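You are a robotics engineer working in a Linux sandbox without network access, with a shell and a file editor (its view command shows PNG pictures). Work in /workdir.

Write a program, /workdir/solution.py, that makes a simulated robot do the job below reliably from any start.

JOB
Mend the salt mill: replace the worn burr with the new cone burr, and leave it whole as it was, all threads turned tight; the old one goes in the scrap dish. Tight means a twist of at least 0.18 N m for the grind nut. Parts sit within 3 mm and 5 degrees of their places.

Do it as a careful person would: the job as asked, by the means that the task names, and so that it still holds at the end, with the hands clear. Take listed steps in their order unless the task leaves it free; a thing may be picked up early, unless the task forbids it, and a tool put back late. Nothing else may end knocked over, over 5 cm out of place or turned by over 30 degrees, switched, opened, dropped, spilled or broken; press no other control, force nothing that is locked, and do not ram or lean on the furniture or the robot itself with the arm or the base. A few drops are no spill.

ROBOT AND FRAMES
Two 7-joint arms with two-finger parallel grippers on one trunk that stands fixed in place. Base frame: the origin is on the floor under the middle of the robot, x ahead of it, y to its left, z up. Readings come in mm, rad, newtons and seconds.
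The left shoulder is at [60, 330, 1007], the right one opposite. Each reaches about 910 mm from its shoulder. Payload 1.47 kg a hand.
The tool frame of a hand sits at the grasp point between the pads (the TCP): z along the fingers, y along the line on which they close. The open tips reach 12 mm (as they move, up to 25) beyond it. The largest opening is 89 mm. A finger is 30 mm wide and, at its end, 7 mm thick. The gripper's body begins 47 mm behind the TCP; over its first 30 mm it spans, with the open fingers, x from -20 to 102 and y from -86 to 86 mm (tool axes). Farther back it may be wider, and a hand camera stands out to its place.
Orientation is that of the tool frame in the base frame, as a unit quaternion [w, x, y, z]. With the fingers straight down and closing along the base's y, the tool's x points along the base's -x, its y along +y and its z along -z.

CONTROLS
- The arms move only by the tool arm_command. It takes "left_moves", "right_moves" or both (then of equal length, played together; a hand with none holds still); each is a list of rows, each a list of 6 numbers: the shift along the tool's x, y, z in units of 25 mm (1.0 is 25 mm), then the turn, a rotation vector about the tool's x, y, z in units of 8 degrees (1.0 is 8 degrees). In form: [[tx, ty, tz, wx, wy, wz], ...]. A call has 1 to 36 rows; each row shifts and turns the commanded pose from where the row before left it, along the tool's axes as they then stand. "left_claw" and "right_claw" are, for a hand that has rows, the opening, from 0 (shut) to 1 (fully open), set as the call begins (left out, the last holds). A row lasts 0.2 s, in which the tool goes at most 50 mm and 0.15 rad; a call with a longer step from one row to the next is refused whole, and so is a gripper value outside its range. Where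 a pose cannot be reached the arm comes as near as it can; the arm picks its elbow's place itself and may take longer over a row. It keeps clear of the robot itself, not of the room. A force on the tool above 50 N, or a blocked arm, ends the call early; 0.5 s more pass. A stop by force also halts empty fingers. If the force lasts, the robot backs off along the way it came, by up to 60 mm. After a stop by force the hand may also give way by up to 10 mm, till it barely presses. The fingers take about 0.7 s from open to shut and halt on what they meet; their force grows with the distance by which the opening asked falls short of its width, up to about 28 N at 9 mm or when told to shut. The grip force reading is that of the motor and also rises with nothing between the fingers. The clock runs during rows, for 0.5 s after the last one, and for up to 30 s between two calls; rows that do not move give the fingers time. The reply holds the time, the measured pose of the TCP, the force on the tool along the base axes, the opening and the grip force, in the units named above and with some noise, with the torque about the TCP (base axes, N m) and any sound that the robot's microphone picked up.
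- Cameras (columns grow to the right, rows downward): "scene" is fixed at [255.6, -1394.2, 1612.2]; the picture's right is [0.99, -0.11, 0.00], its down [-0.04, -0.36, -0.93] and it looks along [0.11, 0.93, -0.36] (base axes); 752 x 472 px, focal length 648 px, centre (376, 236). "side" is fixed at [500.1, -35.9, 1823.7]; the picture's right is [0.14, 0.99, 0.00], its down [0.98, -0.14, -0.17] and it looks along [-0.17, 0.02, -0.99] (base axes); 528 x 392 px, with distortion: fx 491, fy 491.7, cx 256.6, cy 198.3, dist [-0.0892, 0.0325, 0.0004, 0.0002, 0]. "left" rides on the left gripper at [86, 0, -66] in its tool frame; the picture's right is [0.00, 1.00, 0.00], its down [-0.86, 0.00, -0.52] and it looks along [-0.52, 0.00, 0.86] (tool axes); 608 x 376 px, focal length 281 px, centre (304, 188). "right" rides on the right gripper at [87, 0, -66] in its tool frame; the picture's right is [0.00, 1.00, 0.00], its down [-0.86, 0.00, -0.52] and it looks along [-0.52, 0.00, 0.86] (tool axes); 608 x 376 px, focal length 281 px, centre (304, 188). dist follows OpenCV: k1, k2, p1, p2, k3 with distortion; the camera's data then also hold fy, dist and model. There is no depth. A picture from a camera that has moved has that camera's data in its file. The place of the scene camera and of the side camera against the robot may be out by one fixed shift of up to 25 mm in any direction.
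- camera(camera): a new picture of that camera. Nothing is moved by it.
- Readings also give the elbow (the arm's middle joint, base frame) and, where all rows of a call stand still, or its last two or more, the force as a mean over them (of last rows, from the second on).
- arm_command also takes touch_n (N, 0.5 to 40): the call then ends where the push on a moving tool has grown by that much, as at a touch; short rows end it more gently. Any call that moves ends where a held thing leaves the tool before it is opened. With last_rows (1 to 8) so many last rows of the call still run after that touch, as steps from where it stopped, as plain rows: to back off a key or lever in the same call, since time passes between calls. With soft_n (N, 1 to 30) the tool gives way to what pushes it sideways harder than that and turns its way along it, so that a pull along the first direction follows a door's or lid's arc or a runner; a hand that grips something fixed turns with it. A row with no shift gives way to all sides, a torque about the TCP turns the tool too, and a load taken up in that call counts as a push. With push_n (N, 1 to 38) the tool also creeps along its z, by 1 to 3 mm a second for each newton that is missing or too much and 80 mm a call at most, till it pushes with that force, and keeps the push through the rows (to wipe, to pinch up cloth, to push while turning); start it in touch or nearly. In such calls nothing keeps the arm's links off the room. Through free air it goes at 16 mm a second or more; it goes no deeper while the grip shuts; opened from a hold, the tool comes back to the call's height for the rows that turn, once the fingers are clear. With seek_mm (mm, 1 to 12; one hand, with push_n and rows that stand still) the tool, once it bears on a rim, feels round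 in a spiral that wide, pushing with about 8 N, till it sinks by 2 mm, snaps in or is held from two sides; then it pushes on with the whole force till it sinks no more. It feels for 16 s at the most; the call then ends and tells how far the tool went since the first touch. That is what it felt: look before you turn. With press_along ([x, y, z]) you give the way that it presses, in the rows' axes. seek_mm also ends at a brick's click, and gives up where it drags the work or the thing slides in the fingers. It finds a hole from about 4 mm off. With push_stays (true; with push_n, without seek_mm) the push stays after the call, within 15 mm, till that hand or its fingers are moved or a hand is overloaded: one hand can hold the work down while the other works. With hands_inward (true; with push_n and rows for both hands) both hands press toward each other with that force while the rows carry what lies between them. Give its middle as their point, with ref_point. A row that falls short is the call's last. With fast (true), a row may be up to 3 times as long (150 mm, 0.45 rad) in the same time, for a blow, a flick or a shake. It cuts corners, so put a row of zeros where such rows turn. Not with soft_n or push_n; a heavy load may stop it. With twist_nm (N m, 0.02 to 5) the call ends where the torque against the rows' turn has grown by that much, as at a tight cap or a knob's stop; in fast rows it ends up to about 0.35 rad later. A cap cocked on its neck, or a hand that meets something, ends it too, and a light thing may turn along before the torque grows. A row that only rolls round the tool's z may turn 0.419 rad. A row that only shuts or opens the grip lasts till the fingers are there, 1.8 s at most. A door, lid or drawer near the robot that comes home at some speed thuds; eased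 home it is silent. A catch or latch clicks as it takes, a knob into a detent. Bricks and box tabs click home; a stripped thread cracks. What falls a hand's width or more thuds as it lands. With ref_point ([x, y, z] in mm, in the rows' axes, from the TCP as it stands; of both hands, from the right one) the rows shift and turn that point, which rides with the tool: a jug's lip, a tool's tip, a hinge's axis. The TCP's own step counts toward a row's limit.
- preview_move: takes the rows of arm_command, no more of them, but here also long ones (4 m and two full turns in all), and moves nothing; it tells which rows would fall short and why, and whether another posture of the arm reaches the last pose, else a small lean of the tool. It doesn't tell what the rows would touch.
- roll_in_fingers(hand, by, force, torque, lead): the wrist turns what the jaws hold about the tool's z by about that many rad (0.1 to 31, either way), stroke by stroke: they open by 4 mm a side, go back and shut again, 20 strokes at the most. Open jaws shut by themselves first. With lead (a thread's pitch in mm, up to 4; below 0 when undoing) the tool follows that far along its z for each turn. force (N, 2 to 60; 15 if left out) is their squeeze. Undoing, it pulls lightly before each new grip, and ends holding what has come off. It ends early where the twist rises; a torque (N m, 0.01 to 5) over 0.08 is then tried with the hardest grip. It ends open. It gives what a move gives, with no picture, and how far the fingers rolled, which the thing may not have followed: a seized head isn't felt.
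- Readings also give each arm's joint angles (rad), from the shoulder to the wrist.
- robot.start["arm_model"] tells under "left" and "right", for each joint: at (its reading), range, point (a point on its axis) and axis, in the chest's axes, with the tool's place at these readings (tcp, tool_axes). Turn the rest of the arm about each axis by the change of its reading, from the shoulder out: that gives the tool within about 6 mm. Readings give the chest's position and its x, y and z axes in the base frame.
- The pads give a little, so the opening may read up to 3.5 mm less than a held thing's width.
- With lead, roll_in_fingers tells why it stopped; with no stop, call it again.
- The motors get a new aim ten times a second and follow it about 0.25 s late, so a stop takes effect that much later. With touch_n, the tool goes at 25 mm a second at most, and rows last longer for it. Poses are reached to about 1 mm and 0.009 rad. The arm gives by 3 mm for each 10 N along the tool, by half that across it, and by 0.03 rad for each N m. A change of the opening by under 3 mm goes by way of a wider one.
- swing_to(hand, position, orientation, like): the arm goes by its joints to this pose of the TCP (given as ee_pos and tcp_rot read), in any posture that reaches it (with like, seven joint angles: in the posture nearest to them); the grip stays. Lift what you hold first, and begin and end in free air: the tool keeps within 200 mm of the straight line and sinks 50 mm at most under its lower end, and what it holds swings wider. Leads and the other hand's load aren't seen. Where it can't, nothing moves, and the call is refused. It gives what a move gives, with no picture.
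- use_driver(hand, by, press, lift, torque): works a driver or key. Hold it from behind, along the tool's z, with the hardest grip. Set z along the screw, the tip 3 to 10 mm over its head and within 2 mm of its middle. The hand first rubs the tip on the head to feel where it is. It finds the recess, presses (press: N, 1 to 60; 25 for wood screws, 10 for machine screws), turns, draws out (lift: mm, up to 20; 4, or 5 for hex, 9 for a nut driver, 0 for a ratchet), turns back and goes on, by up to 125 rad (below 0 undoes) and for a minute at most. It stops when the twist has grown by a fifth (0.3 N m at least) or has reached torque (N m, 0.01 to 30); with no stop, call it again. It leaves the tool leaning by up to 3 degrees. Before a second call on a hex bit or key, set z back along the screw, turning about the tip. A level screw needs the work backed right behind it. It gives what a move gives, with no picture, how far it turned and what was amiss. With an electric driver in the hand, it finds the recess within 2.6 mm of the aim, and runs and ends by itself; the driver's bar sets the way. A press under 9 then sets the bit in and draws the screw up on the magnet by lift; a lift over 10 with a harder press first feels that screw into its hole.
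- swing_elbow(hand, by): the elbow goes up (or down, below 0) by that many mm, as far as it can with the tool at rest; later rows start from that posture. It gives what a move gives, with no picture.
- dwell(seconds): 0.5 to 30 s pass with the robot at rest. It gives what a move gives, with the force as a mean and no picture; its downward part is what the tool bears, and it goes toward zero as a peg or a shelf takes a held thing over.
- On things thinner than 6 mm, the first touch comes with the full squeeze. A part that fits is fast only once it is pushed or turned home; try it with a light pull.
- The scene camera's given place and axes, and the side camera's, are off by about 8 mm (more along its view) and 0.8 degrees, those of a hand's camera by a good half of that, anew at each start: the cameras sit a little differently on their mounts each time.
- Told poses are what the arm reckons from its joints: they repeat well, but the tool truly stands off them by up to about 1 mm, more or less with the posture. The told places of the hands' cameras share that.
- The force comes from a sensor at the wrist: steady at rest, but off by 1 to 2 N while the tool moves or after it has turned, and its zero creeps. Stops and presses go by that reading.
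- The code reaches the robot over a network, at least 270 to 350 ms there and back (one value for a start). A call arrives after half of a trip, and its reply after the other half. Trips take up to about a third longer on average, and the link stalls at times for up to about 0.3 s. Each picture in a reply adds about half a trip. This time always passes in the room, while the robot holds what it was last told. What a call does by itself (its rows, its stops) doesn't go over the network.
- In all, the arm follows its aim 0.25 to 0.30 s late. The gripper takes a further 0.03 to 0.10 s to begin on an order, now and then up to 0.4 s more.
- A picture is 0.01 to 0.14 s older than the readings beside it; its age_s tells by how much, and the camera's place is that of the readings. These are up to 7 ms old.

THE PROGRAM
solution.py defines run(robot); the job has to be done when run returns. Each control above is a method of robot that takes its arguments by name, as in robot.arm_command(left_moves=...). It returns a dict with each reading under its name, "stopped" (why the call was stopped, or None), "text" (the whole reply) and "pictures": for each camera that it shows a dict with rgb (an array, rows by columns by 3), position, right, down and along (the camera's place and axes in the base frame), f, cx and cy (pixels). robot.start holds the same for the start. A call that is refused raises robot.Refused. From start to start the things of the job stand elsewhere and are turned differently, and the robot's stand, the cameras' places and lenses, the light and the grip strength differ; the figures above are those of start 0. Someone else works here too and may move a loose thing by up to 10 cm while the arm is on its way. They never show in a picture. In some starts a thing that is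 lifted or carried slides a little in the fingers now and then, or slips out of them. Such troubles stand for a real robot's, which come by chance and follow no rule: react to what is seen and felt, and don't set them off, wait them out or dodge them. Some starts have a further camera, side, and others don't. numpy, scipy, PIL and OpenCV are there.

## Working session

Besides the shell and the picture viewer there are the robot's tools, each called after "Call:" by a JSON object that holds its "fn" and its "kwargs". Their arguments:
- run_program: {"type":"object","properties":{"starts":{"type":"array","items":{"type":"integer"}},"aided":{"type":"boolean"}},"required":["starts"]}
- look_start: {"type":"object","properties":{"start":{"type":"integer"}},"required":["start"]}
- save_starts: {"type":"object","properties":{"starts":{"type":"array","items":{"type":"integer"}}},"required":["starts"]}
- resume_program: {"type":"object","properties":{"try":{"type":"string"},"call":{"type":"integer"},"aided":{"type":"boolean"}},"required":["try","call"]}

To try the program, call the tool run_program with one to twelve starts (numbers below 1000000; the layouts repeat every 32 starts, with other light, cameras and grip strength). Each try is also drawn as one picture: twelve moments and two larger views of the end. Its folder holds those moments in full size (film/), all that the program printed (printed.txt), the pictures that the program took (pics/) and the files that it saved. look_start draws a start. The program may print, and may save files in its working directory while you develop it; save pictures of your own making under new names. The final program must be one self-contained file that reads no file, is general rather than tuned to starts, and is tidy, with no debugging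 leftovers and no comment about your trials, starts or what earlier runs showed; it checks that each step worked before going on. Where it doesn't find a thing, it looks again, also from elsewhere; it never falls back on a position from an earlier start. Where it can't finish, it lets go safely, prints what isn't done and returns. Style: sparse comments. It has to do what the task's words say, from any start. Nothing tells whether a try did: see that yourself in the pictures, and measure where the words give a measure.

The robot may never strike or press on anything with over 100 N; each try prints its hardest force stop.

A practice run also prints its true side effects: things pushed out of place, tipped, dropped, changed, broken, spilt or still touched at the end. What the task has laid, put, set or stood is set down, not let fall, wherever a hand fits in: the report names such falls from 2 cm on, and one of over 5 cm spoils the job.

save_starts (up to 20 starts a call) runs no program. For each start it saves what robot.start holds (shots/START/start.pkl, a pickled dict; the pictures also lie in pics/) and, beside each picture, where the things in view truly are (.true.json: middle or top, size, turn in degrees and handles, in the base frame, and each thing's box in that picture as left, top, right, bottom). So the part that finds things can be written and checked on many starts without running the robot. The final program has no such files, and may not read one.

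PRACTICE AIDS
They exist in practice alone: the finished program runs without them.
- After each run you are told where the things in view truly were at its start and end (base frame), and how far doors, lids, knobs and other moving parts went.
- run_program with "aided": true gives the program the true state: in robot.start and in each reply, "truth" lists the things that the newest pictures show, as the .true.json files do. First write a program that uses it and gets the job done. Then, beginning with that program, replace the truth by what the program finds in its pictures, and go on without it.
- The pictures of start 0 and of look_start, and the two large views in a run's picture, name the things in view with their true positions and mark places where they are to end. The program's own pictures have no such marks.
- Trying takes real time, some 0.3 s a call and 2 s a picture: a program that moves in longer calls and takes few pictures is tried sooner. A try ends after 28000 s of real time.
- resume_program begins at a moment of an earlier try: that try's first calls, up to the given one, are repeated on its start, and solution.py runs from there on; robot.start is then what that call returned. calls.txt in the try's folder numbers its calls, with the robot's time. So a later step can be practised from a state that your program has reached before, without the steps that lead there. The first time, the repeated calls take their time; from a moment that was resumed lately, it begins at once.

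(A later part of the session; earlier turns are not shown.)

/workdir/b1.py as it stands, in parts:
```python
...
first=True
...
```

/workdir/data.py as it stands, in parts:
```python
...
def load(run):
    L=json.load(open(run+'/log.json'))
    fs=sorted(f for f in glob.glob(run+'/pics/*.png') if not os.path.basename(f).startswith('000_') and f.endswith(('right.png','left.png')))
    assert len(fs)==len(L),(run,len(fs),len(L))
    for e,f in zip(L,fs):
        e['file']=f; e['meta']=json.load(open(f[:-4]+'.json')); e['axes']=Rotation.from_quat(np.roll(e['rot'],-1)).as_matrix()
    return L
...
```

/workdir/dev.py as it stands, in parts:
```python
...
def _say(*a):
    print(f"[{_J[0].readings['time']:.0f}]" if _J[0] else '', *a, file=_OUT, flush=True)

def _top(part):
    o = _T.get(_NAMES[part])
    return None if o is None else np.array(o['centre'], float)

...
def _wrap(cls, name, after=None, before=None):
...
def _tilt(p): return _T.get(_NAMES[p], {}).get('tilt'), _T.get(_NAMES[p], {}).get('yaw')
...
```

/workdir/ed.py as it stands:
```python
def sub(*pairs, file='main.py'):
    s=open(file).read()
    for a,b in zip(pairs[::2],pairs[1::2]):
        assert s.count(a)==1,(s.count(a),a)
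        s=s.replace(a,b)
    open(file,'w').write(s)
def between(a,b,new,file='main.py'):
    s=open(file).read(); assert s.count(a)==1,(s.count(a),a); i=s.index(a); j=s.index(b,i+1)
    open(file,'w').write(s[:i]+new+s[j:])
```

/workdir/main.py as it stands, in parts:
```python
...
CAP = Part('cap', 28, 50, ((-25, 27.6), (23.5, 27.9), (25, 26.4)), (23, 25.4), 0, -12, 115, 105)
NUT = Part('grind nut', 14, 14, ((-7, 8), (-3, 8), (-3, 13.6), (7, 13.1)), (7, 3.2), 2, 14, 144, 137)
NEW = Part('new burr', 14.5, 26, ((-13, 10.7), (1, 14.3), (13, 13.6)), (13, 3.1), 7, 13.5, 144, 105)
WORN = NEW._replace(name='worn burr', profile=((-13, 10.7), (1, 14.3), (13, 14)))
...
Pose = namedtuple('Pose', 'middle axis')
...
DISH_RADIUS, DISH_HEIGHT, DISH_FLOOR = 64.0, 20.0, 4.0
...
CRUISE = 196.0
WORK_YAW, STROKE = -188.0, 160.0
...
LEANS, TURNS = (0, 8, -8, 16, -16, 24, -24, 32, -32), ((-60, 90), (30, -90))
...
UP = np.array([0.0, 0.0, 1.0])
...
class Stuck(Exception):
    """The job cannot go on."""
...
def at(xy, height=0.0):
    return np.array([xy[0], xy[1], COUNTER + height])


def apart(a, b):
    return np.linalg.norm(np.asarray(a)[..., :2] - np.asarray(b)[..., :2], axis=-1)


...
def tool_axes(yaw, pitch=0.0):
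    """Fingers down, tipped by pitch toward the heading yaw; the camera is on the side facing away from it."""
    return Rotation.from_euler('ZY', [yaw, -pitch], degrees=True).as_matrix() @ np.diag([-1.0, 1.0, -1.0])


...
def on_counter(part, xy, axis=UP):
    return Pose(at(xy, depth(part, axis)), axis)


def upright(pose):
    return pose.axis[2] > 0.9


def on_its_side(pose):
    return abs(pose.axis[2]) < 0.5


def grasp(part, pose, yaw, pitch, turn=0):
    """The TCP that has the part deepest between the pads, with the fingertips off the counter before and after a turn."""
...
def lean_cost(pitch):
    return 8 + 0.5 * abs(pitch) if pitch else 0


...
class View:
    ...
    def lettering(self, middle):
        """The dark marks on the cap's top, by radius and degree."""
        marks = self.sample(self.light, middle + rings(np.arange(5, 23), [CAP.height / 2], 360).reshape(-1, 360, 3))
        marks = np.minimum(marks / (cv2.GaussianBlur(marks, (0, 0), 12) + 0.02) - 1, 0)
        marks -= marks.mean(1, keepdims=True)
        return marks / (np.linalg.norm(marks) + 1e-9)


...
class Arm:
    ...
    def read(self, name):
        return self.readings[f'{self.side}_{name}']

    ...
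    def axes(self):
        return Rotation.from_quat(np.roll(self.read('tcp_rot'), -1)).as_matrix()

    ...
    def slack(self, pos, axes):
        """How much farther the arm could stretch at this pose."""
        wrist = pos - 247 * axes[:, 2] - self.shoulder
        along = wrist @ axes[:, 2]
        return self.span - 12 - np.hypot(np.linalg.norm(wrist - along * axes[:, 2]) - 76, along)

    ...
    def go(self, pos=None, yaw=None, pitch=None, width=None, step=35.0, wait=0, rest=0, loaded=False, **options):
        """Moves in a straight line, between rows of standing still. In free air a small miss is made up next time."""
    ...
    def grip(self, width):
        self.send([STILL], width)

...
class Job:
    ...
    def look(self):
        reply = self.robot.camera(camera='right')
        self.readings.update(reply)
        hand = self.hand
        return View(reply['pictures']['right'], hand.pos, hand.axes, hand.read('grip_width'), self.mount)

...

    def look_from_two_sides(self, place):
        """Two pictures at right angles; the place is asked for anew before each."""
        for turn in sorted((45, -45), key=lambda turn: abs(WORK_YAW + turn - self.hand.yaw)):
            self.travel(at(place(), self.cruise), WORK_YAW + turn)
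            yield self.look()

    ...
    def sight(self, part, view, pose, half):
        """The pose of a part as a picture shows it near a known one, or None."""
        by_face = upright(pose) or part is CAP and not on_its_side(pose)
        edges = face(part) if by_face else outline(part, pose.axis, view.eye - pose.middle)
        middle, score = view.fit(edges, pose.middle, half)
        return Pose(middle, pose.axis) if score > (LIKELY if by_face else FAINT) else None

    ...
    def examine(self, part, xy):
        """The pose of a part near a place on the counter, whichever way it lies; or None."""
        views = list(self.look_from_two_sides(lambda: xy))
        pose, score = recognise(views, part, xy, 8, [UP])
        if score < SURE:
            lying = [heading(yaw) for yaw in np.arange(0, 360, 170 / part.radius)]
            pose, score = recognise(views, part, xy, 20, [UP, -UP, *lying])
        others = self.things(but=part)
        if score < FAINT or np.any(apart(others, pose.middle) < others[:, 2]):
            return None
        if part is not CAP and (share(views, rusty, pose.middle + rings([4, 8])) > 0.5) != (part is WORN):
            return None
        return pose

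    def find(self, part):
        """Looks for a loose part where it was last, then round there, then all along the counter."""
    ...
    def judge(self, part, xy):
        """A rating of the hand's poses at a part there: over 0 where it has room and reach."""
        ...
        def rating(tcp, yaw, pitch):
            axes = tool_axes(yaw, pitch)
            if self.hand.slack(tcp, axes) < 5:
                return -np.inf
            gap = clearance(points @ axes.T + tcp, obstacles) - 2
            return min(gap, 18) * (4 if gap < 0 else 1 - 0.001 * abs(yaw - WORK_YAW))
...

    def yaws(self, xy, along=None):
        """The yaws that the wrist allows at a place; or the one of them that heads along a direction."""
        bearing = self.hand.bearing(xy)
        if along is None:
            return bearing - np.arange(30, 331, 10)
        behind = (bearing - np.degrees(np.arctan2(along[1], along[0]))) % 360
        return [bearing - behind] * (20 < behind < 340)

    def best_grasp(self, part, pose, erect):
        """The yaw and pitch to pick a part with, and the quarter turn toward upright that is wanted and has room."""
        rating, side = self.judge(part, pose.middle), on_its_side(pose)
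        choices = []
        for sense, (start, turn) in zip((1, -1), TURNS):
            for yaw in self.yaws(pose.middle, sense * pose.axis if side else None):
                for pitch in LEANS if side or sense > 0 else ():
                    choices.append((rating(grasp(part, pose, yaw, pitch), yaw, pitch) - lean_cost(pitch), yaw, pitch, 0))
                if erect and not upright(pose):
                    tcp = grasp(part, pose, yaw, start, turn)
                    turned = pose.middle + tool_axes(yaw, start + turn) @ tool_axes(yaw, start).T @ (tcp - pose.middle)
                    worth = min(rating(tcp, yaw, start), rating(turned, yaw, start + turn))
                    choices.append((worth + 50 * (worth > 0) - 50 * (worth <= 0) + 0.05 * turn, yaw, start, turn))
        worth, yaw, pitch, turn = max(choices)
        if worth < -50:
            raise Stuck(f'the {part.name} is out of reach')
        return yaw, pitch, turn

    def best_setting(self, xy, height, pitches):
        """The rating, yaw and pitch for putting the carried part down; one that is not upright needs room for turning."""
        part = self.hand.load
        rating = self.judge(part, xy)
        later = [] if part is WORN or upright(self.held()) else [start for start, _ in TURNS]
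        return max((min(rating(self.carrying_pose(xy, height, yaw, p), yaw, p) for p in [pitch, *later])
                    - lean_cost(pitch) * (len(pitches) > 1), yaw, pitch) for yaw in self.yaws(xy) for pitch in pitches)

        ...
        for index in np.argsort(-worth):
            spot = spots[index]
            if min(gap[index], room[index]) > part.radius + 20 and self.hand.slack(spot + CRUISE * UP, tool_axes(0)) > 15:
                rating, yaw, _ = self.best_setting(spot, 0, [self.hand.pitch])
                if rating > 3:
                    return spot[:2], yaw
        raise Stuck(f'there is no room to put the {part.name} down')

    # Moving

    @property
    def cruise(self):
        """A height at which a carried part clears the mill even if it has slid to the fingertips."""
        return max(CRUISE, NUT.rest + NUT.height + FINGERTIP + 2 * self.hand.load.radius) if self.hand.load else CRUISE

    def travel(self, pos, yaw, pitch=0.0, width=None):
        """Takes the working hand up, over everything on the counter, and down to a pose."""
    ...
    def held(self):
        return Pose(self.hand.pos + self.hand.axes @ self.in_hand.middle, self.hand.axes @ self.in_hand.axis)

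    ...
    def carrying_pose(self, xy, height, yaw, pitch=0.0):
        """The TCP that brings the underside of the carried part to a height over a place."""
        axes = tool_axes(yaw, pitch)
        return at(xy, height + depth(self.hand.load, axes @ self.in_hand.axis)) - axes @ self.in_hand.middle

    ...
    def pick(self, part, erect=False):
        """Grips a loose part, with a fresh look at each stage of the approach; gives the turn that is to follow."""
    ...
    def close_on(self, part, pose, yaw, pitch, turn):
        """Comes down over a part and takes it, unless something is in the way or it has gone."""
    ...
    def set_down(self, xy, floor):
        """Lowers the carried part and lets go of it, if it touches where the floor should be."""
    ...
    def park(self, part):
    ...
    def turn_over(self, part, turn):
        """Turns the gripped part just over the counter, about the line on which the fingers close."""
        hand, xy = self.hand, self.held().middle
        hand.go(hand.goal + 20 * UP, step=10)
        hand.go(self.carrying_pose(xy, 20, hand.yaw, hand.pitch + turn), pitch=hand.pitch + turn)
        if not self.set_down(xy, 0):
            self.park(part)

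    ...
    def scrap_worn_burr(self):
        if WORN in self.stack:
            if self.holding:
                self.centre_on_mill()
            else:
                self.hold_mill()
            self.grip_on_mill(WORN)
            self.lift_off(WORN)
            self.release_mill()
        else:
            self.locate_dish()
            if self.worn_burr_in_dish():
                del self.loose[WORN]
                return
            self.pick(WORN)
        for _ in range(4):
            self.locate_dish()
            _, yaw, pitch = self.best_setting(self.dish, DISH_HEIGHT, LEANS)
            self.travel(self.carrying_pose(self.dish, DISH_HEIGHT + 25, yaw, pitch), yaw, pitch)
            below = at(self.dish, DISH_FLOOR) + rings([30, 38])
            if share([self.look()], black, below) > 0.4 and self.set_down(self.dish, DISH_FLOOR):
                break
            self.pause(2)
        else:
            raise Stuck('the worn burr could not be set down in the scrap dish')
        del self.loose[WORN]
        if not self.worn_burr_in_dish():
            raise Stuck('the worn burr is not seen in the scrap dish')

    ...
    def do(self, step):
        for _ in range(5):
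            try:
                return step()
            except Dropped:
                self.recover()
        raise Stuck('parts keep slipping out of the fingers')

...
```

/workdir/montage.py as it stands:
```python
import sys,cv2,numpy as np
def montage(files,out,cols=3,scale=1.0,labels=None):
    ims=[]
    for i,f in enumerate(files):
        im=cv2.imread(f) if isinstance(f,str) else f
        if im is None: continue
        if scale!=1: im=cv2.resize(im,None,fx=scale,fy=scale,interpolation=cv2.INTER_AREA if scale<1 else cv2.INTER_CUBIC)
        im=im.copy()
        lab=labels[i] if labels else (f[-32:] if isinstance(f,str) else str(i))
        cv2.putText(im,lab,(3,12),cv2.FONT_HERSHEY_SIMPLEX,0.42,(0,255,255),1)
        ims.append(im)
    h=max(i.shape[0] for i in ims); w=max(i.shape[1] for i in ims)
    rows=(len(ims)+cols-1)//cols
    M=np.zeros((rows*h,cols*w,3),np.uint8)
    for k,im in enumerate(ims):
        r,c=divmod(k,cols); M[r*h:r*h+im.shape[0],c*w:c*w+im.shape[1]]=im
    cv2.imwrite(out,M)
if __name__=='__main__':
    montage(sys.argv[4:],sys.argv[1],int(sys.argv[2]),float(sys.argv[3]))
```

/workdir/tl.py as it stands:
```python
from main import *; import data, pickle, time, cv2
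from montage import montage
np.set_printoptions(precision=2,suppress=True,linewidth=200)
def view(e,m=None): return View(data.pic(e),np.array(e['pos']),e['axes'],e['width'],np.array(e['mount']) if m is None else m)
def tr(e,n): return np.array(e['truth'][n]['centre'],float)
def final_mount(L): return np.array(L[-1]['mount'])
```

```bash
cd /workdir; python3 - <<'E'
from ed import *
between("        choices = []\n        for sense","        worth, yaw, pitch, turn = max(choices)",'''        choices = []
        for along, (start, turn) in zip((pose.axis, -pose.axis) if side else [None], TURNS):
            for yaw in self.yaws(pose.middle, along):
                choices += [(rating(grasp(part, pose, yaw, pitch), yaw, pitch) - lean_cost(pitch), yaw, pitch, 0)
                            for pitch in LEANS]
                if erect and not upright(pose):
                    tcp = grasp(part, pose, yaw, start, turn)
                    turned = pose.middle + tool_axes(yaw, start + turn) @ tool_axes(yaw, start).T @ (tcp - pose.middle)
                    worth = min(rating(tcp, yaw, start), rating(turned, yaw, start + turn))
                    choices += [(worth + 50, yaw, start, turn)] * bool(worth > 0)
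''')
E
cat > b2.py <<'E'
j.look(); h.go(h.goal+60*UP)
j.loose[WORN]=on_counter(WORN,(552,-348),-UP)
p=j.find(CAP); j.travel(at(p.middle,82),WORK_YAW,width=78); v=j.look(); j.lettering=v.lettering(j.sight(CAP,v,p,5).middle)
def spoil(part):
    pose=j.find(part)
    yaw,pitch,turn=j.best_grasp(part,Pose(pose.middle,-pose.axis),True)
    assert turn
    j.travel(grasp(part,pose,yaw,pitch,turn)+55*UP,yaw,pitch,2*part.radius+22)
    if j.close_on(part,pose,yaw,pitch,turn):
        del j.loose[part]; j.turn_over(part,turn)
def erect(part):
    for _ in range(5):
        turn=j.pick(part,True)
        if turn: j.turn_over(part,turn)
        elif upright(j.held()): j.set_down(j.held().middle,0); return
        else: j.park(part)
for part,n in ((NUT,2),(WORN,0),(CAP,2)):
    _say('======',part.name)
    try:
        for _ in range(n): spoil(part)
        j.do(lambda:erect(part))
    except (Stuck,Dropped,AssertionError) as e: _say('FAIL',repr(e)); h.load=None; h.grip(80)
E
python3 mk.py b2.py 023_start16:193
```

```text
(no output)
```

Call:
{"fn": "resume_program", "kwargs": {"try": "023_start16", "call": 193, "aided": true}}

```text
start 16: the program ran to its end; ended at 646 s after 166 calls; force stops 0; side effects: none; picture: runs/032_start16/film.png
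truly, at the start (base frame, mm): salt mill middle [631.0, -219.0, 962.0], turned -160.0 degrees; cone burr middle [556.0, -161.0, 903.0], turned 66.0 degrees; mill cap middle [631.0, -219.0, 1020.0], turned -160.0 degrees; scrap top [600.0, 11.0, 894.0], turned -109.0 degrees; scrap dish middle [600.0, 11.0, 900.0], turned -109.0 degrees
truly, at the end (base frame, mm): salt mill middle [631.0, -219.0, 962.0], turned -159.0 degrees; cone burr middle [631.0, -219.0, 1008.0], turned -82.0 degrees; grind nut middle [573.0, -433.0, 904.0], turned 100.0 degrees; mill cap middle [610.0, -371.0, 915.0], turned -160.0 degrees; worn burr middle [590.0, -254.0, 903.0], turned -55.0 degrees; scrap top [600.0, 11.0, 894.0], turned -109.0 degrees; kitchen scale tare button middle [754.0, -345.0, 909.0], slid to -0.0 (shut 0.0, open 2.0); cereal bowl middle [790.0, -480.0, 921.0], turned -90.0 degrees; kitchen scale middle [840.0, -290.0, 899.0], turned -90.0 degrees; teaspoon middle [720.0, -50.0, 897.0], turned -90.0 degrees; cutlery drawer middle [701.0, -523.0, 750.0], slid to 0.0 (shut 0.0, open 420.0); kettle switch middle [813.0, -88.0, 928.0], turned to 0.0 degrees (shut 0.0, open 14.0); tumbler middle [900.0, -570.0, 936.0], turned -90.0 degrees; scrap dish middle [600.0, 11.0, 900.0], turned -109.0 degrees; kettle middle [910.0, -64.0, 1004.0], turned -90.0 degrees
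truly, parts that move: kitchen scale tare button slides from 0 (shut) to 2 (open) mm: -0 at the start, -0 to -0 on the way, -0 at the end; cutlery drawer slides from 0 (shut) to 420 (open) mm: 0 at the start, 0 to 0 on the way, 0 at the end; cloth drawer slides from 0 (shut) to 420 (open) mm: 0 at the start, 0 to 0 on the way, 0 at the end; kettle switch turns from 0 (shut) to 14 (open) degrees: 0 at the start, 0 to 0 on the way, 0 at the end; kettle lid turns from 0 (shut) to 82 (open) degrees: -0 at the start, -0 to -0 on the way, -0 at the end
023_start16:193 349.7
```

```bash
cd /workdir; cut -c1-220 runs/032_start16/dev.txt
```

```text
[358]   examine [ 610. -371.] cap [ 611. -370.  915.] [0. 0. 1.] err [1. 1.] (0, -160.0)
[362] ====== grind nut
[369]   examine [ 550. -450.] grind nut [ 550.5 -449.5  897. ] [0. 0. 1.] err [0.5 0.5] (0, -161.0)
[369]   angles grind nut [-213.7  -60.    90. ]
[386] SLID grind nut [-11.8   1.6  21.1] [30.2  2.5 20.3] tilt 90 tcp [568.1, -461.1, 936.7]
[390] FAIL Dropped()
[392] ====== worn burr
[392] STEP <lambda> call 27
[401]   examine [ 552. -348.] worn burr [ 553. -347.  903.] [-0. -0. -1.] err [1. 1.] (180, -44.0)
[401]   angles worn burr [-212.    0.    0.]
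[417] picked worn burr in_hand [ 0.5  0.  13.7] [-0. -0.  1.] true [-0.6  1.  13.7] (179, -45.0)
[427]   grip worn burr in_hand [ 0.5  0.  13.7] [-0. -0.  1.] true [-0.6 -0.3 13.3] (180, 12.0)
[427] MOVED grind nut [580.0, -473.0, 904.0] [574.0, -440.0, 904.0] tilt 90
[428] MOVED grind nut [574.0, -440.0, 904.0] [573.0, -433.0, 904.0] tilt 90
[439]   let go worn burr 0.1 [-0.4, -0.3, 0.8]
[442] parked worn burr worn burr [ 550. -340.  903.] [-0.  0. -1.] err [1. 1.] (180, -25.0)
[449]   examine [ 550. -340.] worn burr [ 550.5 -340.5  903. ] [-0. -0. -1.] err [1.5 0.5] (180, -25.0)
[449]   angles worn burr [-201.2    0.     0. ]
[461] picked worn burr in_hand [-0.  0. 15.] [-0. -0.  1.] true [-1.1  0.9 15. ] (180, -25.0)
[471]   let go worn burr 0.1 [0.0, -0.2, 0.3]
[474] parked worn burr worn burr [ 550.  -340.   903.1] [-0.  0. -1.] err [1. 0.] (180, -25.0)
[481]   examine [ 550. -340.] worn burr [ 550.  -339.5  903. ] [-0. -0. -1.] err [1.  0.5] (180, -25.0)
[481]   angles worn burr [-201.1    0.     0. ]
[493] picked worn burr in_hand [-0.1  0.  14.2] [0. 0. 1.] true [-0.4  0.6 14.2] (179, -25.0)
[504]   let go worn burr -0.5 [0.1, -0.1, 0.2]
[506] parked worn burr worn burr [ 550.  -340.   903.1] [-0. -0. -1.] err [0. 2.] (180, -34.0)
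[514]   examine [ 550. -340.] worn burr [ 551. -341.  903.] [-0. -0. -1.] err [1. 1.] (180, -34.0)
[514]   angles worn burr [-201.3    0.     0. ]
[519] MOVED worn burr [550.0, -342.0, 903.0] [571.0, -298.0, 904.0] tilt 180
[521] MOVED worn burr [571.0, -298.0, 904.0] [579.0, -277.0, 903.0] tilt 180
[521] MOVED worn burr [579.0, -277.0, 903.0] [590.0, -254.0, 903.0] tilt 180
[534]   examine [ 551. -341.] worn burr None true [ 590. -254.  903.] (180, -55.0)
[555]   examine [ 575. -435.] worn burr None true [ 590. -254.  903.] (180, -55.0)
[562]   examine [ 590. -255.] worn burr None true [ 590. -254.  903.] (180, -55.0)
[570]   examine [ 670. -185.] worn burr None true [ 590. -254.  903.] (180, -55.0)
[576]   examine [ 620. -175.] worn burr None true [ 590. -254.  903.] (180, -55.0)
[614]   examine [560.  65.] worn burr None true [ 590. -254.  903.] (180, -55.0)
[636]   examine [ 625. -335.] worn burr None true [ 590. -254.  903.] (180, -55.0)
[636] FAIL Stuck('the worn burr was not found on the counter')
[639] ====== cap
[643]   examine [ 611. -370.] cap [ 611. -370.  915.] [0. 0. 1.] err [1. 1.] (0, -160.0)
[643]   angles cap [-234.1    0.     0. ]
[643] FAIL AssertionError()
```

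```bash
cd /workdir; sed -n '195,222p' runs/032_start16/calls.txt | tr '\n' ';'; python3 - <<'E'
import json,glob
L=json.load(open('runs/032_start16/log.json'))
for e in L[:12]: print(e['call'],e['time'],e['tag'],e['pos'],e['width'],e['truth'].get('grind nut',{}).get('centre'),e['truth'].get('grind nut',{}).get('tilt'))
fs=sorted(glob.glob('runs/032_start16/pics/*right.png')); print(len(fs),len(L),fs[:3])
from montage import montage
montage(fs[-len(L):][5:11],'v/a.png',2,0.9)
E
```

```text
195 351.6 s arm_command;196 353.4 s arm_command;197 355.3 s arm_command;198 355.6 s camera;199 358.0 s arm_command;200 358.3 s camera;201 360.2 s arm_command;202 362.1 s arm_command;203 362.4 s camera;204 364.4 s arm_command;205 366.7 s arm_command;206 367.0 s camera;207 369.4 s arm_command;208 369.7 s camera;209 373.9 s arm_command;210 375.8 s arm_command;211 379.0 s arm_command;212 380.2 s arm_command;213 381.5 s arm_command;214 382.7 s arm_command;215 383.0 s camera;216 384.7 s arm_command;217 384.9 s camera;218 386.4 s arm_command;219 390.0 s arm_command;220 391.6 s arm_command;221 393.6 s arm_command;222 396.3 s arm_command;1 349.7 _run_module_as_main/_run_code/<module> [550.7, -450.7, 917.6] 50.4 [550.0, -450.0, 897.0] 0
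5 355.3 find/examine/look_from_two_sides [610.3, -369.9, 1087.1] 50.4 [550.0, -450.0, 897.0] 0
7 358.0 find/examine/look_from_two_sides [609.5, -370.7, 1086.4] 50.4 [550.0, -450.0, 897.0] 0
10 362.1 _run_module_as_main/_run_code/<module> [611.3, -369.9, 972.5] 78.5 [550.0, -450.0, 897.0] 0
13 366.7 find/examine/look_from_two_sides [550.0, -450.2, 1086.3] 78.5 [550.0, -450.0, 897.0] 0
15 369.4 find/examine/look_from_two_sides [549.6, -449.3, 1086.3] 78.5 [550.0, -450.0, 897.0] 0
22 382.7 <module>/spoil/close_on [539.5, -442.1, 917.9] 50.4 [550.0, -450.0, 897.0] 0
24 384.7 <module>/spoil/close_on [539.6, -442.2, 917.8] 27.6 [549.0, -450.0, 897.0] 1
31 398.5 find/examine/look_from_two_sides [551.9, -347.6, 1086.3] 50.9 [580.0, -473.0, 904.0] 90
33 401.2 find/examine/look_from_two_sides [552.0, -347.8, 1086.3] 50.9 [580.0, -473.0, 904.0] 90
36 408.7 <module>/erect/pick [553.1, -347.1, 948.1] 50.9 [580.0, -473.0, 904.0] 90
41 415.2 erect/pick/close_on [553.0, -346.5, 916.8] 50.9 [580.0, -473.0, 904.0] 90
52 51 ['runs/032_start16/pics/232_right.png', 'runs/032_start16/pics/233_right.png', 'runs/032_start16/pics/237_right.png']
```

View /workdir/v/a.png

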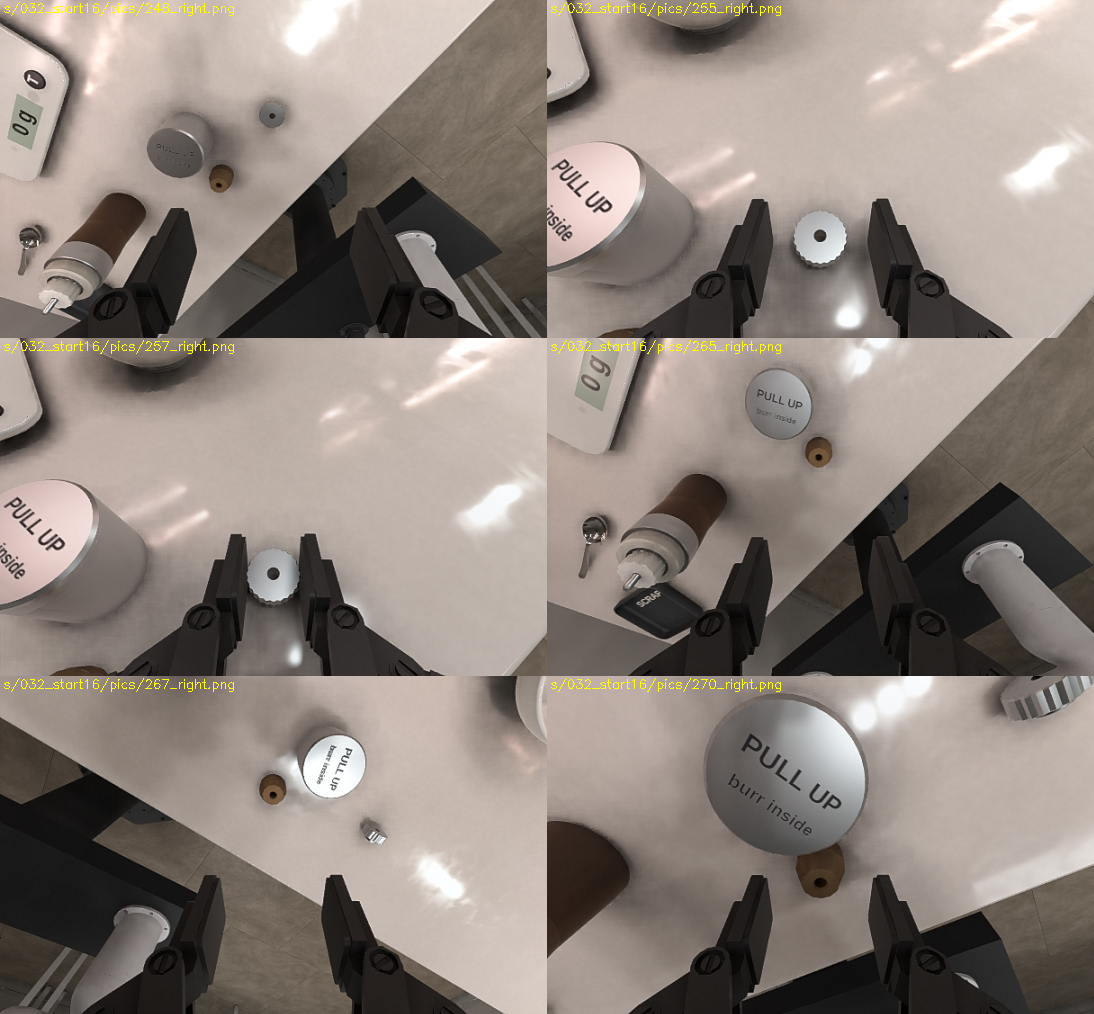

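```bash
cd /workdir; python3 - <<'E'
from ed import *
between("    def best_grasp","    # Moving",'''    def turning_grasps(self, part, pose, rating):
        """Rating, yaw, pitch and turn of the grasps with room to give a part a quarter turn toward upright."""
        grasps = []
        for along, (pitch, turn) in zip((pose.axis, -pose.axis) if on_its_side(pose) else [None], TURNS):
            for yaw in self.yaws(pose.middle, along):
                tcp = grasp(part, pose, yaw, pitch, turn)
                turned = pose.middle + tool_axes(yaw, pitch + turn) @ tool_axes(yaw, pitch).T @ (tcp - pose.middle)
                grasps.append((min(rating(tcp, yaw, pitch), rating(turned, yaw, pitch + turn)), yaw, pitch, turn))
        return [choice for choice in grasps if choice[0] > 0]

    def best_grasp(self, part, pose, erect):
        """The yaw and pitch to pick a part with, and the turn that is to follow."""
        rating = self.judge(part, pose.middle)
        grasps = self.turning_grasps(part, pose, rating) if erect and not upright(pose) else []
        if not grasps:
            ways = (pose.axis, -pose.axis) if on_its_side(pose) else [None]
            grasps = [(rating(grasp(part, pose, yaw, pitch), yaw, pitch) - lean_cost(pitch), yaw, pitch, 0)
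                      for along in ways for yaw in self.yaws(pose.middle, along) for pitch in LEANS]
        if max(grasps)[0] < -50:
            raise Stuck(f'the {part.name} cannot be reached')
        return max(grasps)[1:]

    def settings(self, xy, height, pitches):
        """Rating, yaw and pitch of the ways to put the carried part down at a place; best first."""
        rating = self.judge(self.hand.load, xy)
        return sorted(((rating(self.carrying_pose(xy, height, yaw, pitch), yaw, pitch)
                        - lean_cost(pitch - self.hand.pitch), yaw, pitch)
                       for yaw in self.yaws(xy) for pitch in pitches), reverse=True)

    def free_spot(self, part):
        """A roomy place within easy reach, away from the holding arm, and the yaw to put the carried part there with."""
        spots, room = self.spots[::4, ::4].reshape(-1, 3), self.room[::4, ::4].ravel()
        things = self.things(but=part)
        gap = (apart(spots[:, None], things) - things[:, 2]).min(1)
        aside = self.mill[1] - spots[:, 1] - 70
        worth = np.minimum(np.minimum(gap, aside) - part.radius, 55) + np.minimum(room - part.radius, 90)
        usable = (np.minimum(gap, room) > part.radius + 20) & ((aside > part.radius + 20) | (not self.holding))
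        for spot in spots[usable][np.argsort((0.1 * apart(spots, self.mill) - worth)[usable])]:
            if self.hand.slack(spot + CRUISE * UP, tool_axes(0)) > 15:
                for rating, yaw, pitch in self.settings(spot, 0, [self.hand.pitch]):
                    pose = on_counter(part, spot, tool_axes(yaw, pitch) @ self.in_hand.axis)
                    if rating > 3 and (upright(pose) or any(
                            choice[0] > 6 for choice in self.turning_grasps(part, pose, self.judge(part, spot)))):
                        return spot[:2], yaw
                    if not on_its_side(pose):
                        break
        raise Stuck(f'there is no room to put the {part.name} down')

''')
sub("_, yaw, pitch = self.best_setting(self.dish, DISH_HEIGHT, LEANS)","_, yaw, pitch = self.settings(self.dish, DISH_HEIGHT, LEANS)[0]",
'''    def look_from_two_sides(self, place):
        """Two pictures at right angles; the place is asked for anew before each."""
        for turn in sorted((45, -45), key=lambda turn: abs(WORK_YAW + turn - self.hand.yaw)):
            self.travel(at(place(), self.cruise), WORK_YAW + turn)
''','''    def look_from_two_sides(self, place, yaw=WORK_YAW):
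        """Two pictures at right angles; the place is asked for anew before each."""
        for side in sorted((yaw + 45, yaw - 45), key=lambda side: abs(side - self.hand.yaw)):
            self.travel(at(place(), self.cruise), side)
''',
'''        views = list(self.look_from_two_sides(lambda: xy))
''','''        yaw = self.yaw_along(xy, self.mill - xy[:2], 75) if apart(xy, self.mill) < 120 else WORK_YAW
        views = list(self.look_from_two_sides(lambda: xy, yaw))
''')
between("    def yaws(","    def turning_grasps",'''    def yaw_along(self, xy, direction, margin):
        """The yaw that heads nearest to a direction at a place, within a margin of the wrist's stops."""
        bearing = self.hand.bearing(xy)
        return bearing - np.clip((bearing - np.degrees(np.arctan2(direction[1], direction[0]))) % 360, margin, 360 - margin)

    def yaws(self, xy, along=None):
        """The yaws that the wrist allows at a place; or the one of them that heads along a direction."""
        if along is None:
            return self.hand.bearing(xy) - np.arange(30, 331, 10)
        yaw = self.yaw_along(xy, along, 20)
        return [yaw] if yaw == self.yaw_along(xy, along, 0) else []

''')
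E
python3 -c "import main"; for s in 15 21 22 24 26; do grep -E "STEP <lambda>|parked|END" runs/024_start$s/dev.txt | cut -c1-150 | head -4; grep -E "picked new" runs/024_start$s/dev.txt | wc -l; done
```

```text
[114] parked cap [ 520.  -270.5] [ 0.  -0.5]
[250] parked grind nut [ 560.5 -360.1] [-0.5 -0.1]
[299] STEP <lambda> call 145
[351] STEP <lambda> call 179
1
[114] parked cap [ 509.6 -350.8] [ 0.6 -0.8]
[253] parked grind nut [ 579.3 -420. ] [-0.7 -0. ]
[297] STEP <lambda> call 142
[347] STEP <lambda> call 171
1
[116] parked cap [ 609.5 -219.8] [-0.5  0.2]
[265] parked grind nut [ 589.8 -319.7] [-1.2  0.3]
[309] STEP <lambda> call 151
[354] parked new burr [ 660.3 -370.2] [-0.7 -0.2]
2
[114] parked cap [ 570.7 -389.5] [-0.3  0.5]
[248] parked grind nut [ 489.5 -449.8] [-0.5  0.2]
[291] STEP <lambda> call 144
[337] STEP <lambda> call 176
1
[122] parked cap [ 510.4 -360.4] [-0.6  0.6]
[260] parked grind nut [ 449.4 -439.8] [-1.6  0.2]
[306] STEP <lambda> call 147
[370] STEP <lambda> call 185
1
```

```bash
cd /workdir
cat > b2.py <<'E'
j.look()
p=j.find(CAP); j.travel(at(p.middle,82),WORK_YAW,width=78); v=j.look(); j.lettering=v.lettering(j.sight(CAP,v,p,5).middle)
_wrap(Arm,'go',lambda a,r,*x: a.load and _say('     at',round(a.pitch),a.pos,'rel',a.axes.T@(_top(a.load)-a.pos),_tilt(a.load),a.read('grip_width')))
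def spoil(part):
    pose=j.find(part)
    yaw,pitch,turn=j.best_grasp(part,Pose(pose.middle,-pose.axis),True)
    assert turn
    j.travel(grasp(part,pose,yaw,pitch,turn)+55*UP,yaw,pitch,2*part.radius+22)
    if j.close_on(part,pose,yaw,pitch,turn):
        del j.loose[part]; j.turn_over(part,turn)
def erect(part):
    for _ in range(5):
        turn=j.pick(part,True)
        if turn: j.turn_over(part,turn)
        elif upright(j.held()): j.set_down(j.held().middle,0); return
        else: j.park(part)
for part,n in ((NUT,2),(CAP,2),(NEW,2)):
    _say('======',part.name)
    try:
        for _ in range(n): j.do(lambda:spoil(part))
        j.do(lambda:erect(part))
    except (Stuck,Dropped,AssertionError) as e: _say('FAIL',repr(e)); h.load=None; h.grip(80)
E
python3 mk.py b2.py 024_start26:147
```

```text
(no output)
```

Call:
{"fn": "resume_program", "kwargs": {"try": "024_start26", "call": 147, "aided": true}}

```text
start 26: the program ran to its end; ended at 932 s after 327 calls; force stops 0; side effects: none; picture: runs/033_start26/film.png
truly, at the start (base frame, mm): salt mill middle [543.0, -205.0, 962.0], turned -40.0 degrees; cone burr middle [421.0, -144.0, 903.0], turned 79.0 degrees; mill cap middle [543.0, -205.0, 1020.0], turned -40.0 degrees; scrap top [471.0, 29.0, 894.0], turned -115.0 degrees; scrap dish middle [471.0, 29.0, 900.0], turned -115.0 degrees; kettle lid middle [811.0, -35.0, 1105.0], turned to -0.0 degrees (shut 0.0, open 82.0); teaspoon middle [620.0, -50.0, 897.0], turned -90.0 degrees; kettle switch middle [713.0, -87.0, 928.0], turned to 0.0 degrees (shut 0.0, open 14.0); kettle middle [810.0, -63.0, 1004.0], turned -90.0 degrees; kettle base middle [810.0, -32.0, 901.0], turned -90.0 degrees
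truly, at the end (base frame, mm): salt mill middle [543.0, -204.0, 962.0], turned -39.0 degrees; cone burr middle [419.0, -142.0, 905.0], turned 128.0 degrees; grind nut middle [455.0, -433.0, 904.0], turned -126.0 degrees; mill cap middle [510.0, -368.0, 915.0], turned -28.0 degrees; worn burr middle [470.0, 28.0, 907.0], turned -41.0 degrees; scrap top [471.0, 29.0, 894.0], turned -115.0 degrees; scrap dish middle [471.0, 29.0, 900.0], turned -115.0 degrees; teaspoon middle [620.0, -50.0, 897.0], turned -90.0 degrees; kettle switch middle [713.0, -87.0, 928.0], turned to 0.0 degrees (shut 0.0, open 14.0); kitchen scale tare button middle [654.0, -345.0, 909.0], slid to -0.0 (shut 0.0, open 2.0); kitchen scale middle [740.0, -290.0, 899.0], turned -90.0 degrees; kettle middle [810.0, -63.0, 1004.0], turned -90.0 degrees; kettle base middle [810.0, -32.0, 901.0], turned -90.0 degrees; cereal bowl middle [690.0, -480.0, 921.0], turned -90.0 degrees; store cupboard door middle [393.0, -100.0, 519.0], turned to 0.0 degrees (shut 0.0, open 100.0); kettle lid middle [811.0, -35.0, 1105.0], turned to -0.0 degrees (shut 0.0, open 82.0)
truly, parts that move: kettle lid turns from 0 (shut) to 82 (open) degrees: -0 at the start, -0 to -0 on the way, -0 at the end; kettle switch turns from 0 (shut) to 14 (open) degrees: 0 at the start, 0 to 0 on the way, 0 at the end; kitchen scale tare button slides from 0 (shut) to 2 (open) mm: -0 at the start, -0 to -0 on the way, -0 at the end; cutlery drawer slides from 0 (shut) to 420 (open) mm: 0 at the start, 0 to 0 on the way, 0 at the end; cloth drawer slides from 0 (shut) to 420 (open) mm: 0 at the start, 0 to 0 on the way, 0 at the end; store cupboard door turns from 0 (shut) to 100 (open) degrees: 0 at the start, 0 to 0 on the way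, 0 at the end
024_start26:147 306.5
```

```bash
cd /workdir; cut -c1-200 runs/033_start26/dev.txt
```

```text
[317]   examine [ 511. -361.] cap [ 510.5 -360.5  915. ] [0. 0. 1.] err [-0.5  0.5] (0, -39.0)
[322] ====== grind nut
[322] STEP <lambda> call 9
[330]   examine [ 451. -440.] grind nut [ 450.  -440.5  897. ] [0. 0. 1.] err [-1.  -0.5] (0, -42.0)
[330]   angles grind nut [-215.8  -60.    90. ]
[350]      at -60 [ 440.3 -432.5  937.3] rel [-11.5  -0.8  22.7] (1, -42.0) 27.5
[353]   short right [ 467.7 -452.4  936.3] [ 464.  -449.5  936. ] -216 30 [-3.063, -0.84, 2.32, 1.274, -2.578, -1.653, 3.026]
[353]      at 30 [ 464.  -449.5  936. ] rel [-12.4   0.   22.1] (82, -73.0) 27.5
[354]   short right [ 467.7 -452.4  930.3] [ 462.7 -449.4  934.9] -216 30 [-3.06, -0.84, 2.316, 1.283, -2.576, -1.649, 3.023]
[354]      at 30 [ 462.7 -449.4  934.9] rel [-12.2  -0.1  21.9] (82, -74.0) 27.5
[357]      at 30 [ 463.4 -450.8  920.1] rel [-12.1  -0.6  22.1] (82, -74.0) 27.5
[357]   let go grind nut 0.6 [-0.3, -0.3, 0.7]
[357] MOVED grind nut [448.0, -439.0, 904.0] [455.0, -433.0, 904.0] tilt 90
[360]   short right [ 463.4 -450.8  959.1] [ 463.  -449.3  921.1] -216 30 [-3.056, -0.881, 2.295, 1.283, -2.545, -1.651, 3.0]
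[360] TURNED grind nut [ 450.5 -439.7  903.9] [ 0.8 -0.6  0.1] err [-4.5 -6.7] (90, -126.0) call 29
[360] STEP <lambda> call 29
[361]   short right [ 463.4 -450.8 1086. ] [ 462.3 -448.3  922. ] -216 30 [-3.051, -0.876, 2.29, 1.29, -2.546, -1.649, 3.0]
[362]   short right [ 450.5 -439.7 1086. ] [ 460.7 -448.   925.1] -233 0 [-3.049, -0.876, 2.285, 1.288, -2.545, -1.663, 3.007]
[367]   examine [ 450.5 -439.7] grind nut None true [ 455. -433.  904.] (90, -126.0)
[371]   short right [ 450.5 -439.7 1140. ] [ 449.  -439.2 1124.9] -143 0 [-3.056, -0.363, 2.583, 1.168, -2.951, -1.658, 2.077]
[373]   short right [ 450.  100. 1140.] [ 447.5 -233.1 1130.1] 0 0 [-2.721, -0.318, 2.88, 1.171, -3.063, -1.655, 1.719]
[376]   short right [ 450. -100. 1140.] [ 446.8 -219.7 1131.5] 0 0 [-2.698, -0.325, 2.885, 1.155, -3.053, -1.656, 0.979]
[379]   short right [ 450. -300. 1140.] [ 445.9 -247.3 1134.3] -21 0 [-2.744, -0.297, 2.866, 1.189, -3.058, -1.653, 0.262]
[381]   short right [ 670.   35. 1086.] [ 450.5 -239.7 1132.3] -143 0 [-2.693, -0.316, 2.813, 1.171, -3.042, -1.649, 0.445]
[384]   short right [ 670.   35. 1086.] [ 454.1 -233.6 1131.6] -233 0 [-2.724, -0.333, 2.876, 1.143, -3.061, -1.655, 1.101]
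[384]   examine [670.  35.] grind nut None true [ 455. -433.  904.] (90, -126.0)
[390]   short right [ 525. -325. 1086.] [ 461.  -245.2 1126.9] -233 0 [-2.749, -0.353, 2.861, 1.133, -3.054, -1.651, 2.965]
[392]   short right [ 525. -325. 1086.] [ 461.9 -246.4 1127. ] -143 0 [-2.702, -0.363, 2.78, 1.127, -3.026, -1.656, 3.079]
[392]   examine [ 525. -325.] grind nut [ 537.  -344.5  903.6] [-1. -0.  0.] err [82.  88.5] (90, -126.0)
[392] FAIL Stuck('the grind nut cannot be reached')
[396] ====== cap
[396] STEP <lambda> call 50
[401]   examine [ 510.5 -360.5] cap [ 509.  -360.5  915. ] [0. 0. 1.] err [-2.   0.5] (0, -39.0)
[401]   angles cap [-153.9  -60.    90. ]
[409]   short right [ 501.4 -364.2 1086. ] [ 507.1 -360.9 1082.3] -154 -60 [-2.697, -0.609, 2.129, 1.112, -2.628, -1.644, 3.079]
[425]      at -60 [ 501.6 -364.5  939.7] rel [ 1.4  1.5 11.8] (1, -39.0) 56.1
[430]      at 30 [ 511.8 -357.6  946.9] rel [ 0.3  0.  11.3] (90, -64.0) 56.1
[431]      at 30 [ 513.3 -357.6  940.7] rel [ 0.6  0.3 10.9] (90, -64.0) 56.1
[433]      at 30 [ 512.3 -358.   928.1] rel [ 0.5  0.8 11.3] (90, -64.0) 56.1
[433]   let go cap 1.5 [0.2, 0.0, 0.0]
[433] MOVED mill cap [508.0, -361.0, 918.0] [511.0, -366.0, 918.0] tilt 90
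[436] TURNED cap [ 508.6 -359.6  917.9] [ 0.9  0.4 -0. ] err [-2.4  6.4] (90, -64.0) call 69
[436] STEP <lambda> call 69
[443]   examine [ 508.6 -359.6] cap [ 509.6 -366.1  917.9] [-0.9 -0.4  0. ] err [-1.4 -0.1] (90, -64.0)
[443]   angles cap [-153.6   30.   -90. ]
[458]   NOT TAKEN 77.9 [ 514.1 -364.   926.5]
[458] STEP <lambda> call 78
[468]   examine [ 509.6 -366.1] cap [ 510.1 -366.6  917.9] [-0.9 -0.4  0. ] err [-0.9 -0.6] (90, -64.0)
[468]   angles cap [-153.6  -60.    90. ]
[480]   OTHER END cap [ 508.1 -365.2  917.9] [ 0.9  0.4 -0. ] err [-2.9  0.8] (90, -64.0)
[480]   angles cap [-153.6   30.   -90. ]
[497]   NOT TAKEN 77.9 [ 514.3 -363.9  926.6]
[512]   examine [ 508.1 -365.2] cap [ 509.6 -366.2  917.9] [-0.9 -0.4  0. ] err [-1.4 -0.2] (90, -64.0)
[512]   angles cap [-153.6  -60.    90. ]
[524]   OTHER END cap [ 508.2 -365.2  917.9] [ 0.9  0.4 -0. ] err [-2.8  0.8] (90, -64.0)
[524]   angles cap [-153.6   30.   -90. ]
[543] picked cap in_hand [-0.1  0.  10.1] [ 0.9  0.  -0.5] true [1.3 0.4 9.2] (90, -64.0)
[544]      at 30 [ 513.9 -364.3  946.7] rel [1.4 0.2 9.2] (90, -64.0) 55.2
[548]      at -60 [ 501.6 -371.3  939.9] rel [ 1.4  2.1 10.1] (1, -27.0) 55.2
[549]      at -60 [ 501.2 -369.7  933.9] rel [ 1.6  1.9 10.6] (0, -27.0) 55.2
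[552]      at -60 [ 501.2 -369.5  918.6] rel [ 1.8  2.1 10.4] (0, -27.0) 55.2
[552]   let go cap -1.6 [-0.1, -0.3, 0.2]
[555] TURNED cap [ 509.3 -366.4  915.1] [0. 0. 1.] err [-0.7  0.6] (0, -27.0) call 124
[564]   examine [ 509.3 -366.4] cap [ 509.8 -366.9  915. ] [0. 0. 1.] err [-0.2  0.1] (0, -27.0)
[564]   angles cap [-154.7    0.     0. ]
[579] picked cap in_hand [-0.3 -0.6 12.9] [ 0.  0. -1.] true [-0.3  0.4 12.9] (0, -27.0)
[582]      at 0 [ 509.8 -366.4  942.1] rel [ 0.   0.6 13.1] (0, -27.0) 55.6
[584]      at 0 [ 509.7 -366.7  927.8] rel [-0.2  1.3 12.8] (0, -27.0) 55.6
[584]   let go cap -0.3 [0.0, 0.0, 0.2]
[587] ====== new burr
[587] STEP <lambda> call 144
[594]   examine [ 421. -144.] new burr [ 420.5 -143.5  903. ] [0. 0. 1.] err [-0.5  0.5] (0, 79.0)
[594]   angles new burr [-142.6  -60.    90. ]
[609]      at -60 [ 411.6 -150.1  937.9] rel [-6.9  1.5 17.8] (1, 80.0) 27.9
[613]      at 30 [ 433.2 -134.6  936.1] rel [-7.   0.7 16.9] (90, 127.0) 27.9
[614]      at 30 [ 432.4 -134.6  929.9] rel [-7.4  0.5 16.8] (90, 127.0) 27.9
[616]      at 30 [ 432.7 -134.4  918.5] rel [-7.4  0.5 17.5] (90, 127.0) 27.9
[616]   let go new burr 2.5 [0.2, 0.1, 0.4]
[619] TURNED new burr [ 420.3 -143.3  904.3] [0.8 0.6 0. ] err [-0.7  0.7] (90, 127.0) call 161
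[619] STEP <lambda> call 161
[626]   examine [ 420.3 -143.3] new burr [ 420.8 -143.3  904.3] [0.8 0.6 0. ] err [-0.2  0.7] (90, 127.0)
[626]   angles new burr [-144.8  -60.    90. ]
[645]      at -60 [ 410.2 -150.1  937.9] rel [-5.9  1.3 17.6] (90, 126.0) 27.9
[648]      at 30 [ 432.3 -135.3  936.5] rel [-6.   1.2 16.6] (179, 171.0) 27.9
[650]      at 30 [ 432.3 -134.   929.1] rel [-6.5  0.9 17.7] (179, 171.0) 27.9
[652]      at 30 [ 432.3 -133.5  918.7] rel [-5.8  1.1 16.7] (179, 171.0) 27.9
[652]   let go new burr 3.0 [0.2, 0.0, 0.4]
[654] TURNED new burr [ 420.3 -142.6  903.1] [ 0.  0. -1.] err [-1.7  0.4] (180, 169.0) call 180
[654] STEP <lambda> call 180
[662]   examine [ 420.3 -142.6] new burr [ 420.8 -142.6  903. ] [-0. -0. -1.] err [-1.2  0.4] (180, 169.0)
[662]   angles new burr [-142.6  -60.    90. ]
[680] picked new burr in_hand [-6.1  0.  17.7] [-0.9  0.   0.5] true [-4.7  1.2 20. ] (180, 170.0)
[682]      at -60 [ 408.3 -150.   937.7] rel [-4.4  1.4 19.8] (180, 170.0) 27.9
[685]      at 30 [ 428.9 -134.   936.7] rel [-4.2  1.2 19.4] (90, 127.0) 27.9
[686]      at 30 [ 429.6 -134.3  930.6] rel [-4.5  0.5 19.5] (90, 127.0) 27.9
[688]      at 30 [ 429.7 -134.2  918.8] rel [-4.6  0.5 19.7] (90, 127.0) 27.9
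[688]   let go new burr 2.2 [0.1, 0.0, 0.4]
[691] TURNED new burr [ 418.2 -142.7  904.3] [-0.8 -0.6  0. ] err [-0.8 -0.7] (90, 128.0) call 201
[699]   examine [ 418.2 -142.7] new burr [ 417.7 -142.2  904.3] [-0.7 -0.7  0. ] err [-1.3 -0.2] (90, 128.0)
[699]   angles new burr [-137.2  -60.    90. ]
[715]   NOT TAKEN 50.4 [ 403.5 -154.   917.2]
[730]   examine [ 417.7 -142.2] new burr [ 417.7 -142.2  904.3] [-0.7 -0.7  0. ] err [-1.3 -0.2] (90, 128.0)
[730]   angles new burr [-137.2  -60.    90. ]
[746]   NOT TAKEN 50.4 [ 402.7 -154.5  917.6]
[760]   examine [ 417.7 -142.2] new burr [ 417.7 -142.2  904.3] [-0.7 -0.7  0. ] err [-1.3 -0.2] (90, 128.0)
[760]   angles new burr [-137.2  -60.    90. ]
[776]   NOT TAKEN 50.4 [ 402.4 -153.8  917.7]
[790]   examine [ 417.7 -142.2] new burr [ 417.7 -142.2  904.3] [-0.7 -0.7  0. ] err [-1.3 -0.2] (90, 128.0)
[790]   angles new burr [-137.2  -60.    90. ]
[806]   NOT TAKEN 50.4 [ 402.3 -153.9  917.6]
[821]   examine [ 417.7 -142.2] new burr [ 417.7 -142.2  904.3] [-0.7 -0.7  0. ] err [-1.3 -0.2] (90, 128.0)
[821]   angles new burr [-137.2  -60.    90. ]
[837]   NOT TAKEN 50.4 [ 402.8 -154.4  918.1]
[852]   examine [ 417.7 -142.2] new burr [ 417.7 -141.7  904.3] [-0.7 -0.7  0. ] err [-1.3  0.3] (90, 128.0)
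[852]   angles new burr [-137.2  -60.    90. ]
[864]   NOT TAKEN 50.4 [ 402.7 -154.2  917.7]
[878]   examine [ 417.7 -141.7] new burr [ 417.7 -142.2  904.3] [-0.7 -0.7  0. ] err [-1.3 -0.2] (90, 128.0)
[878]   angles new burr [-137.2  -60.    90. ]
[894]   NOT TAKEN 50.4 [ 401.8 -154.9  917.8]
[909]   examine [ 417.7 -142.2] new burr [ 417.7 -142.2  904.3] [-0.7 -0.7  0. ] err [-1.3 -0.2] (90, 128.0)
[909]   angles new burr [-137.2  -60.    90. ]
[924]   NOT TAKEN 50.4 [ 402.9 -153.4  917.1]
[930] FAIL Stuck('the new burr could not be picked up')
```

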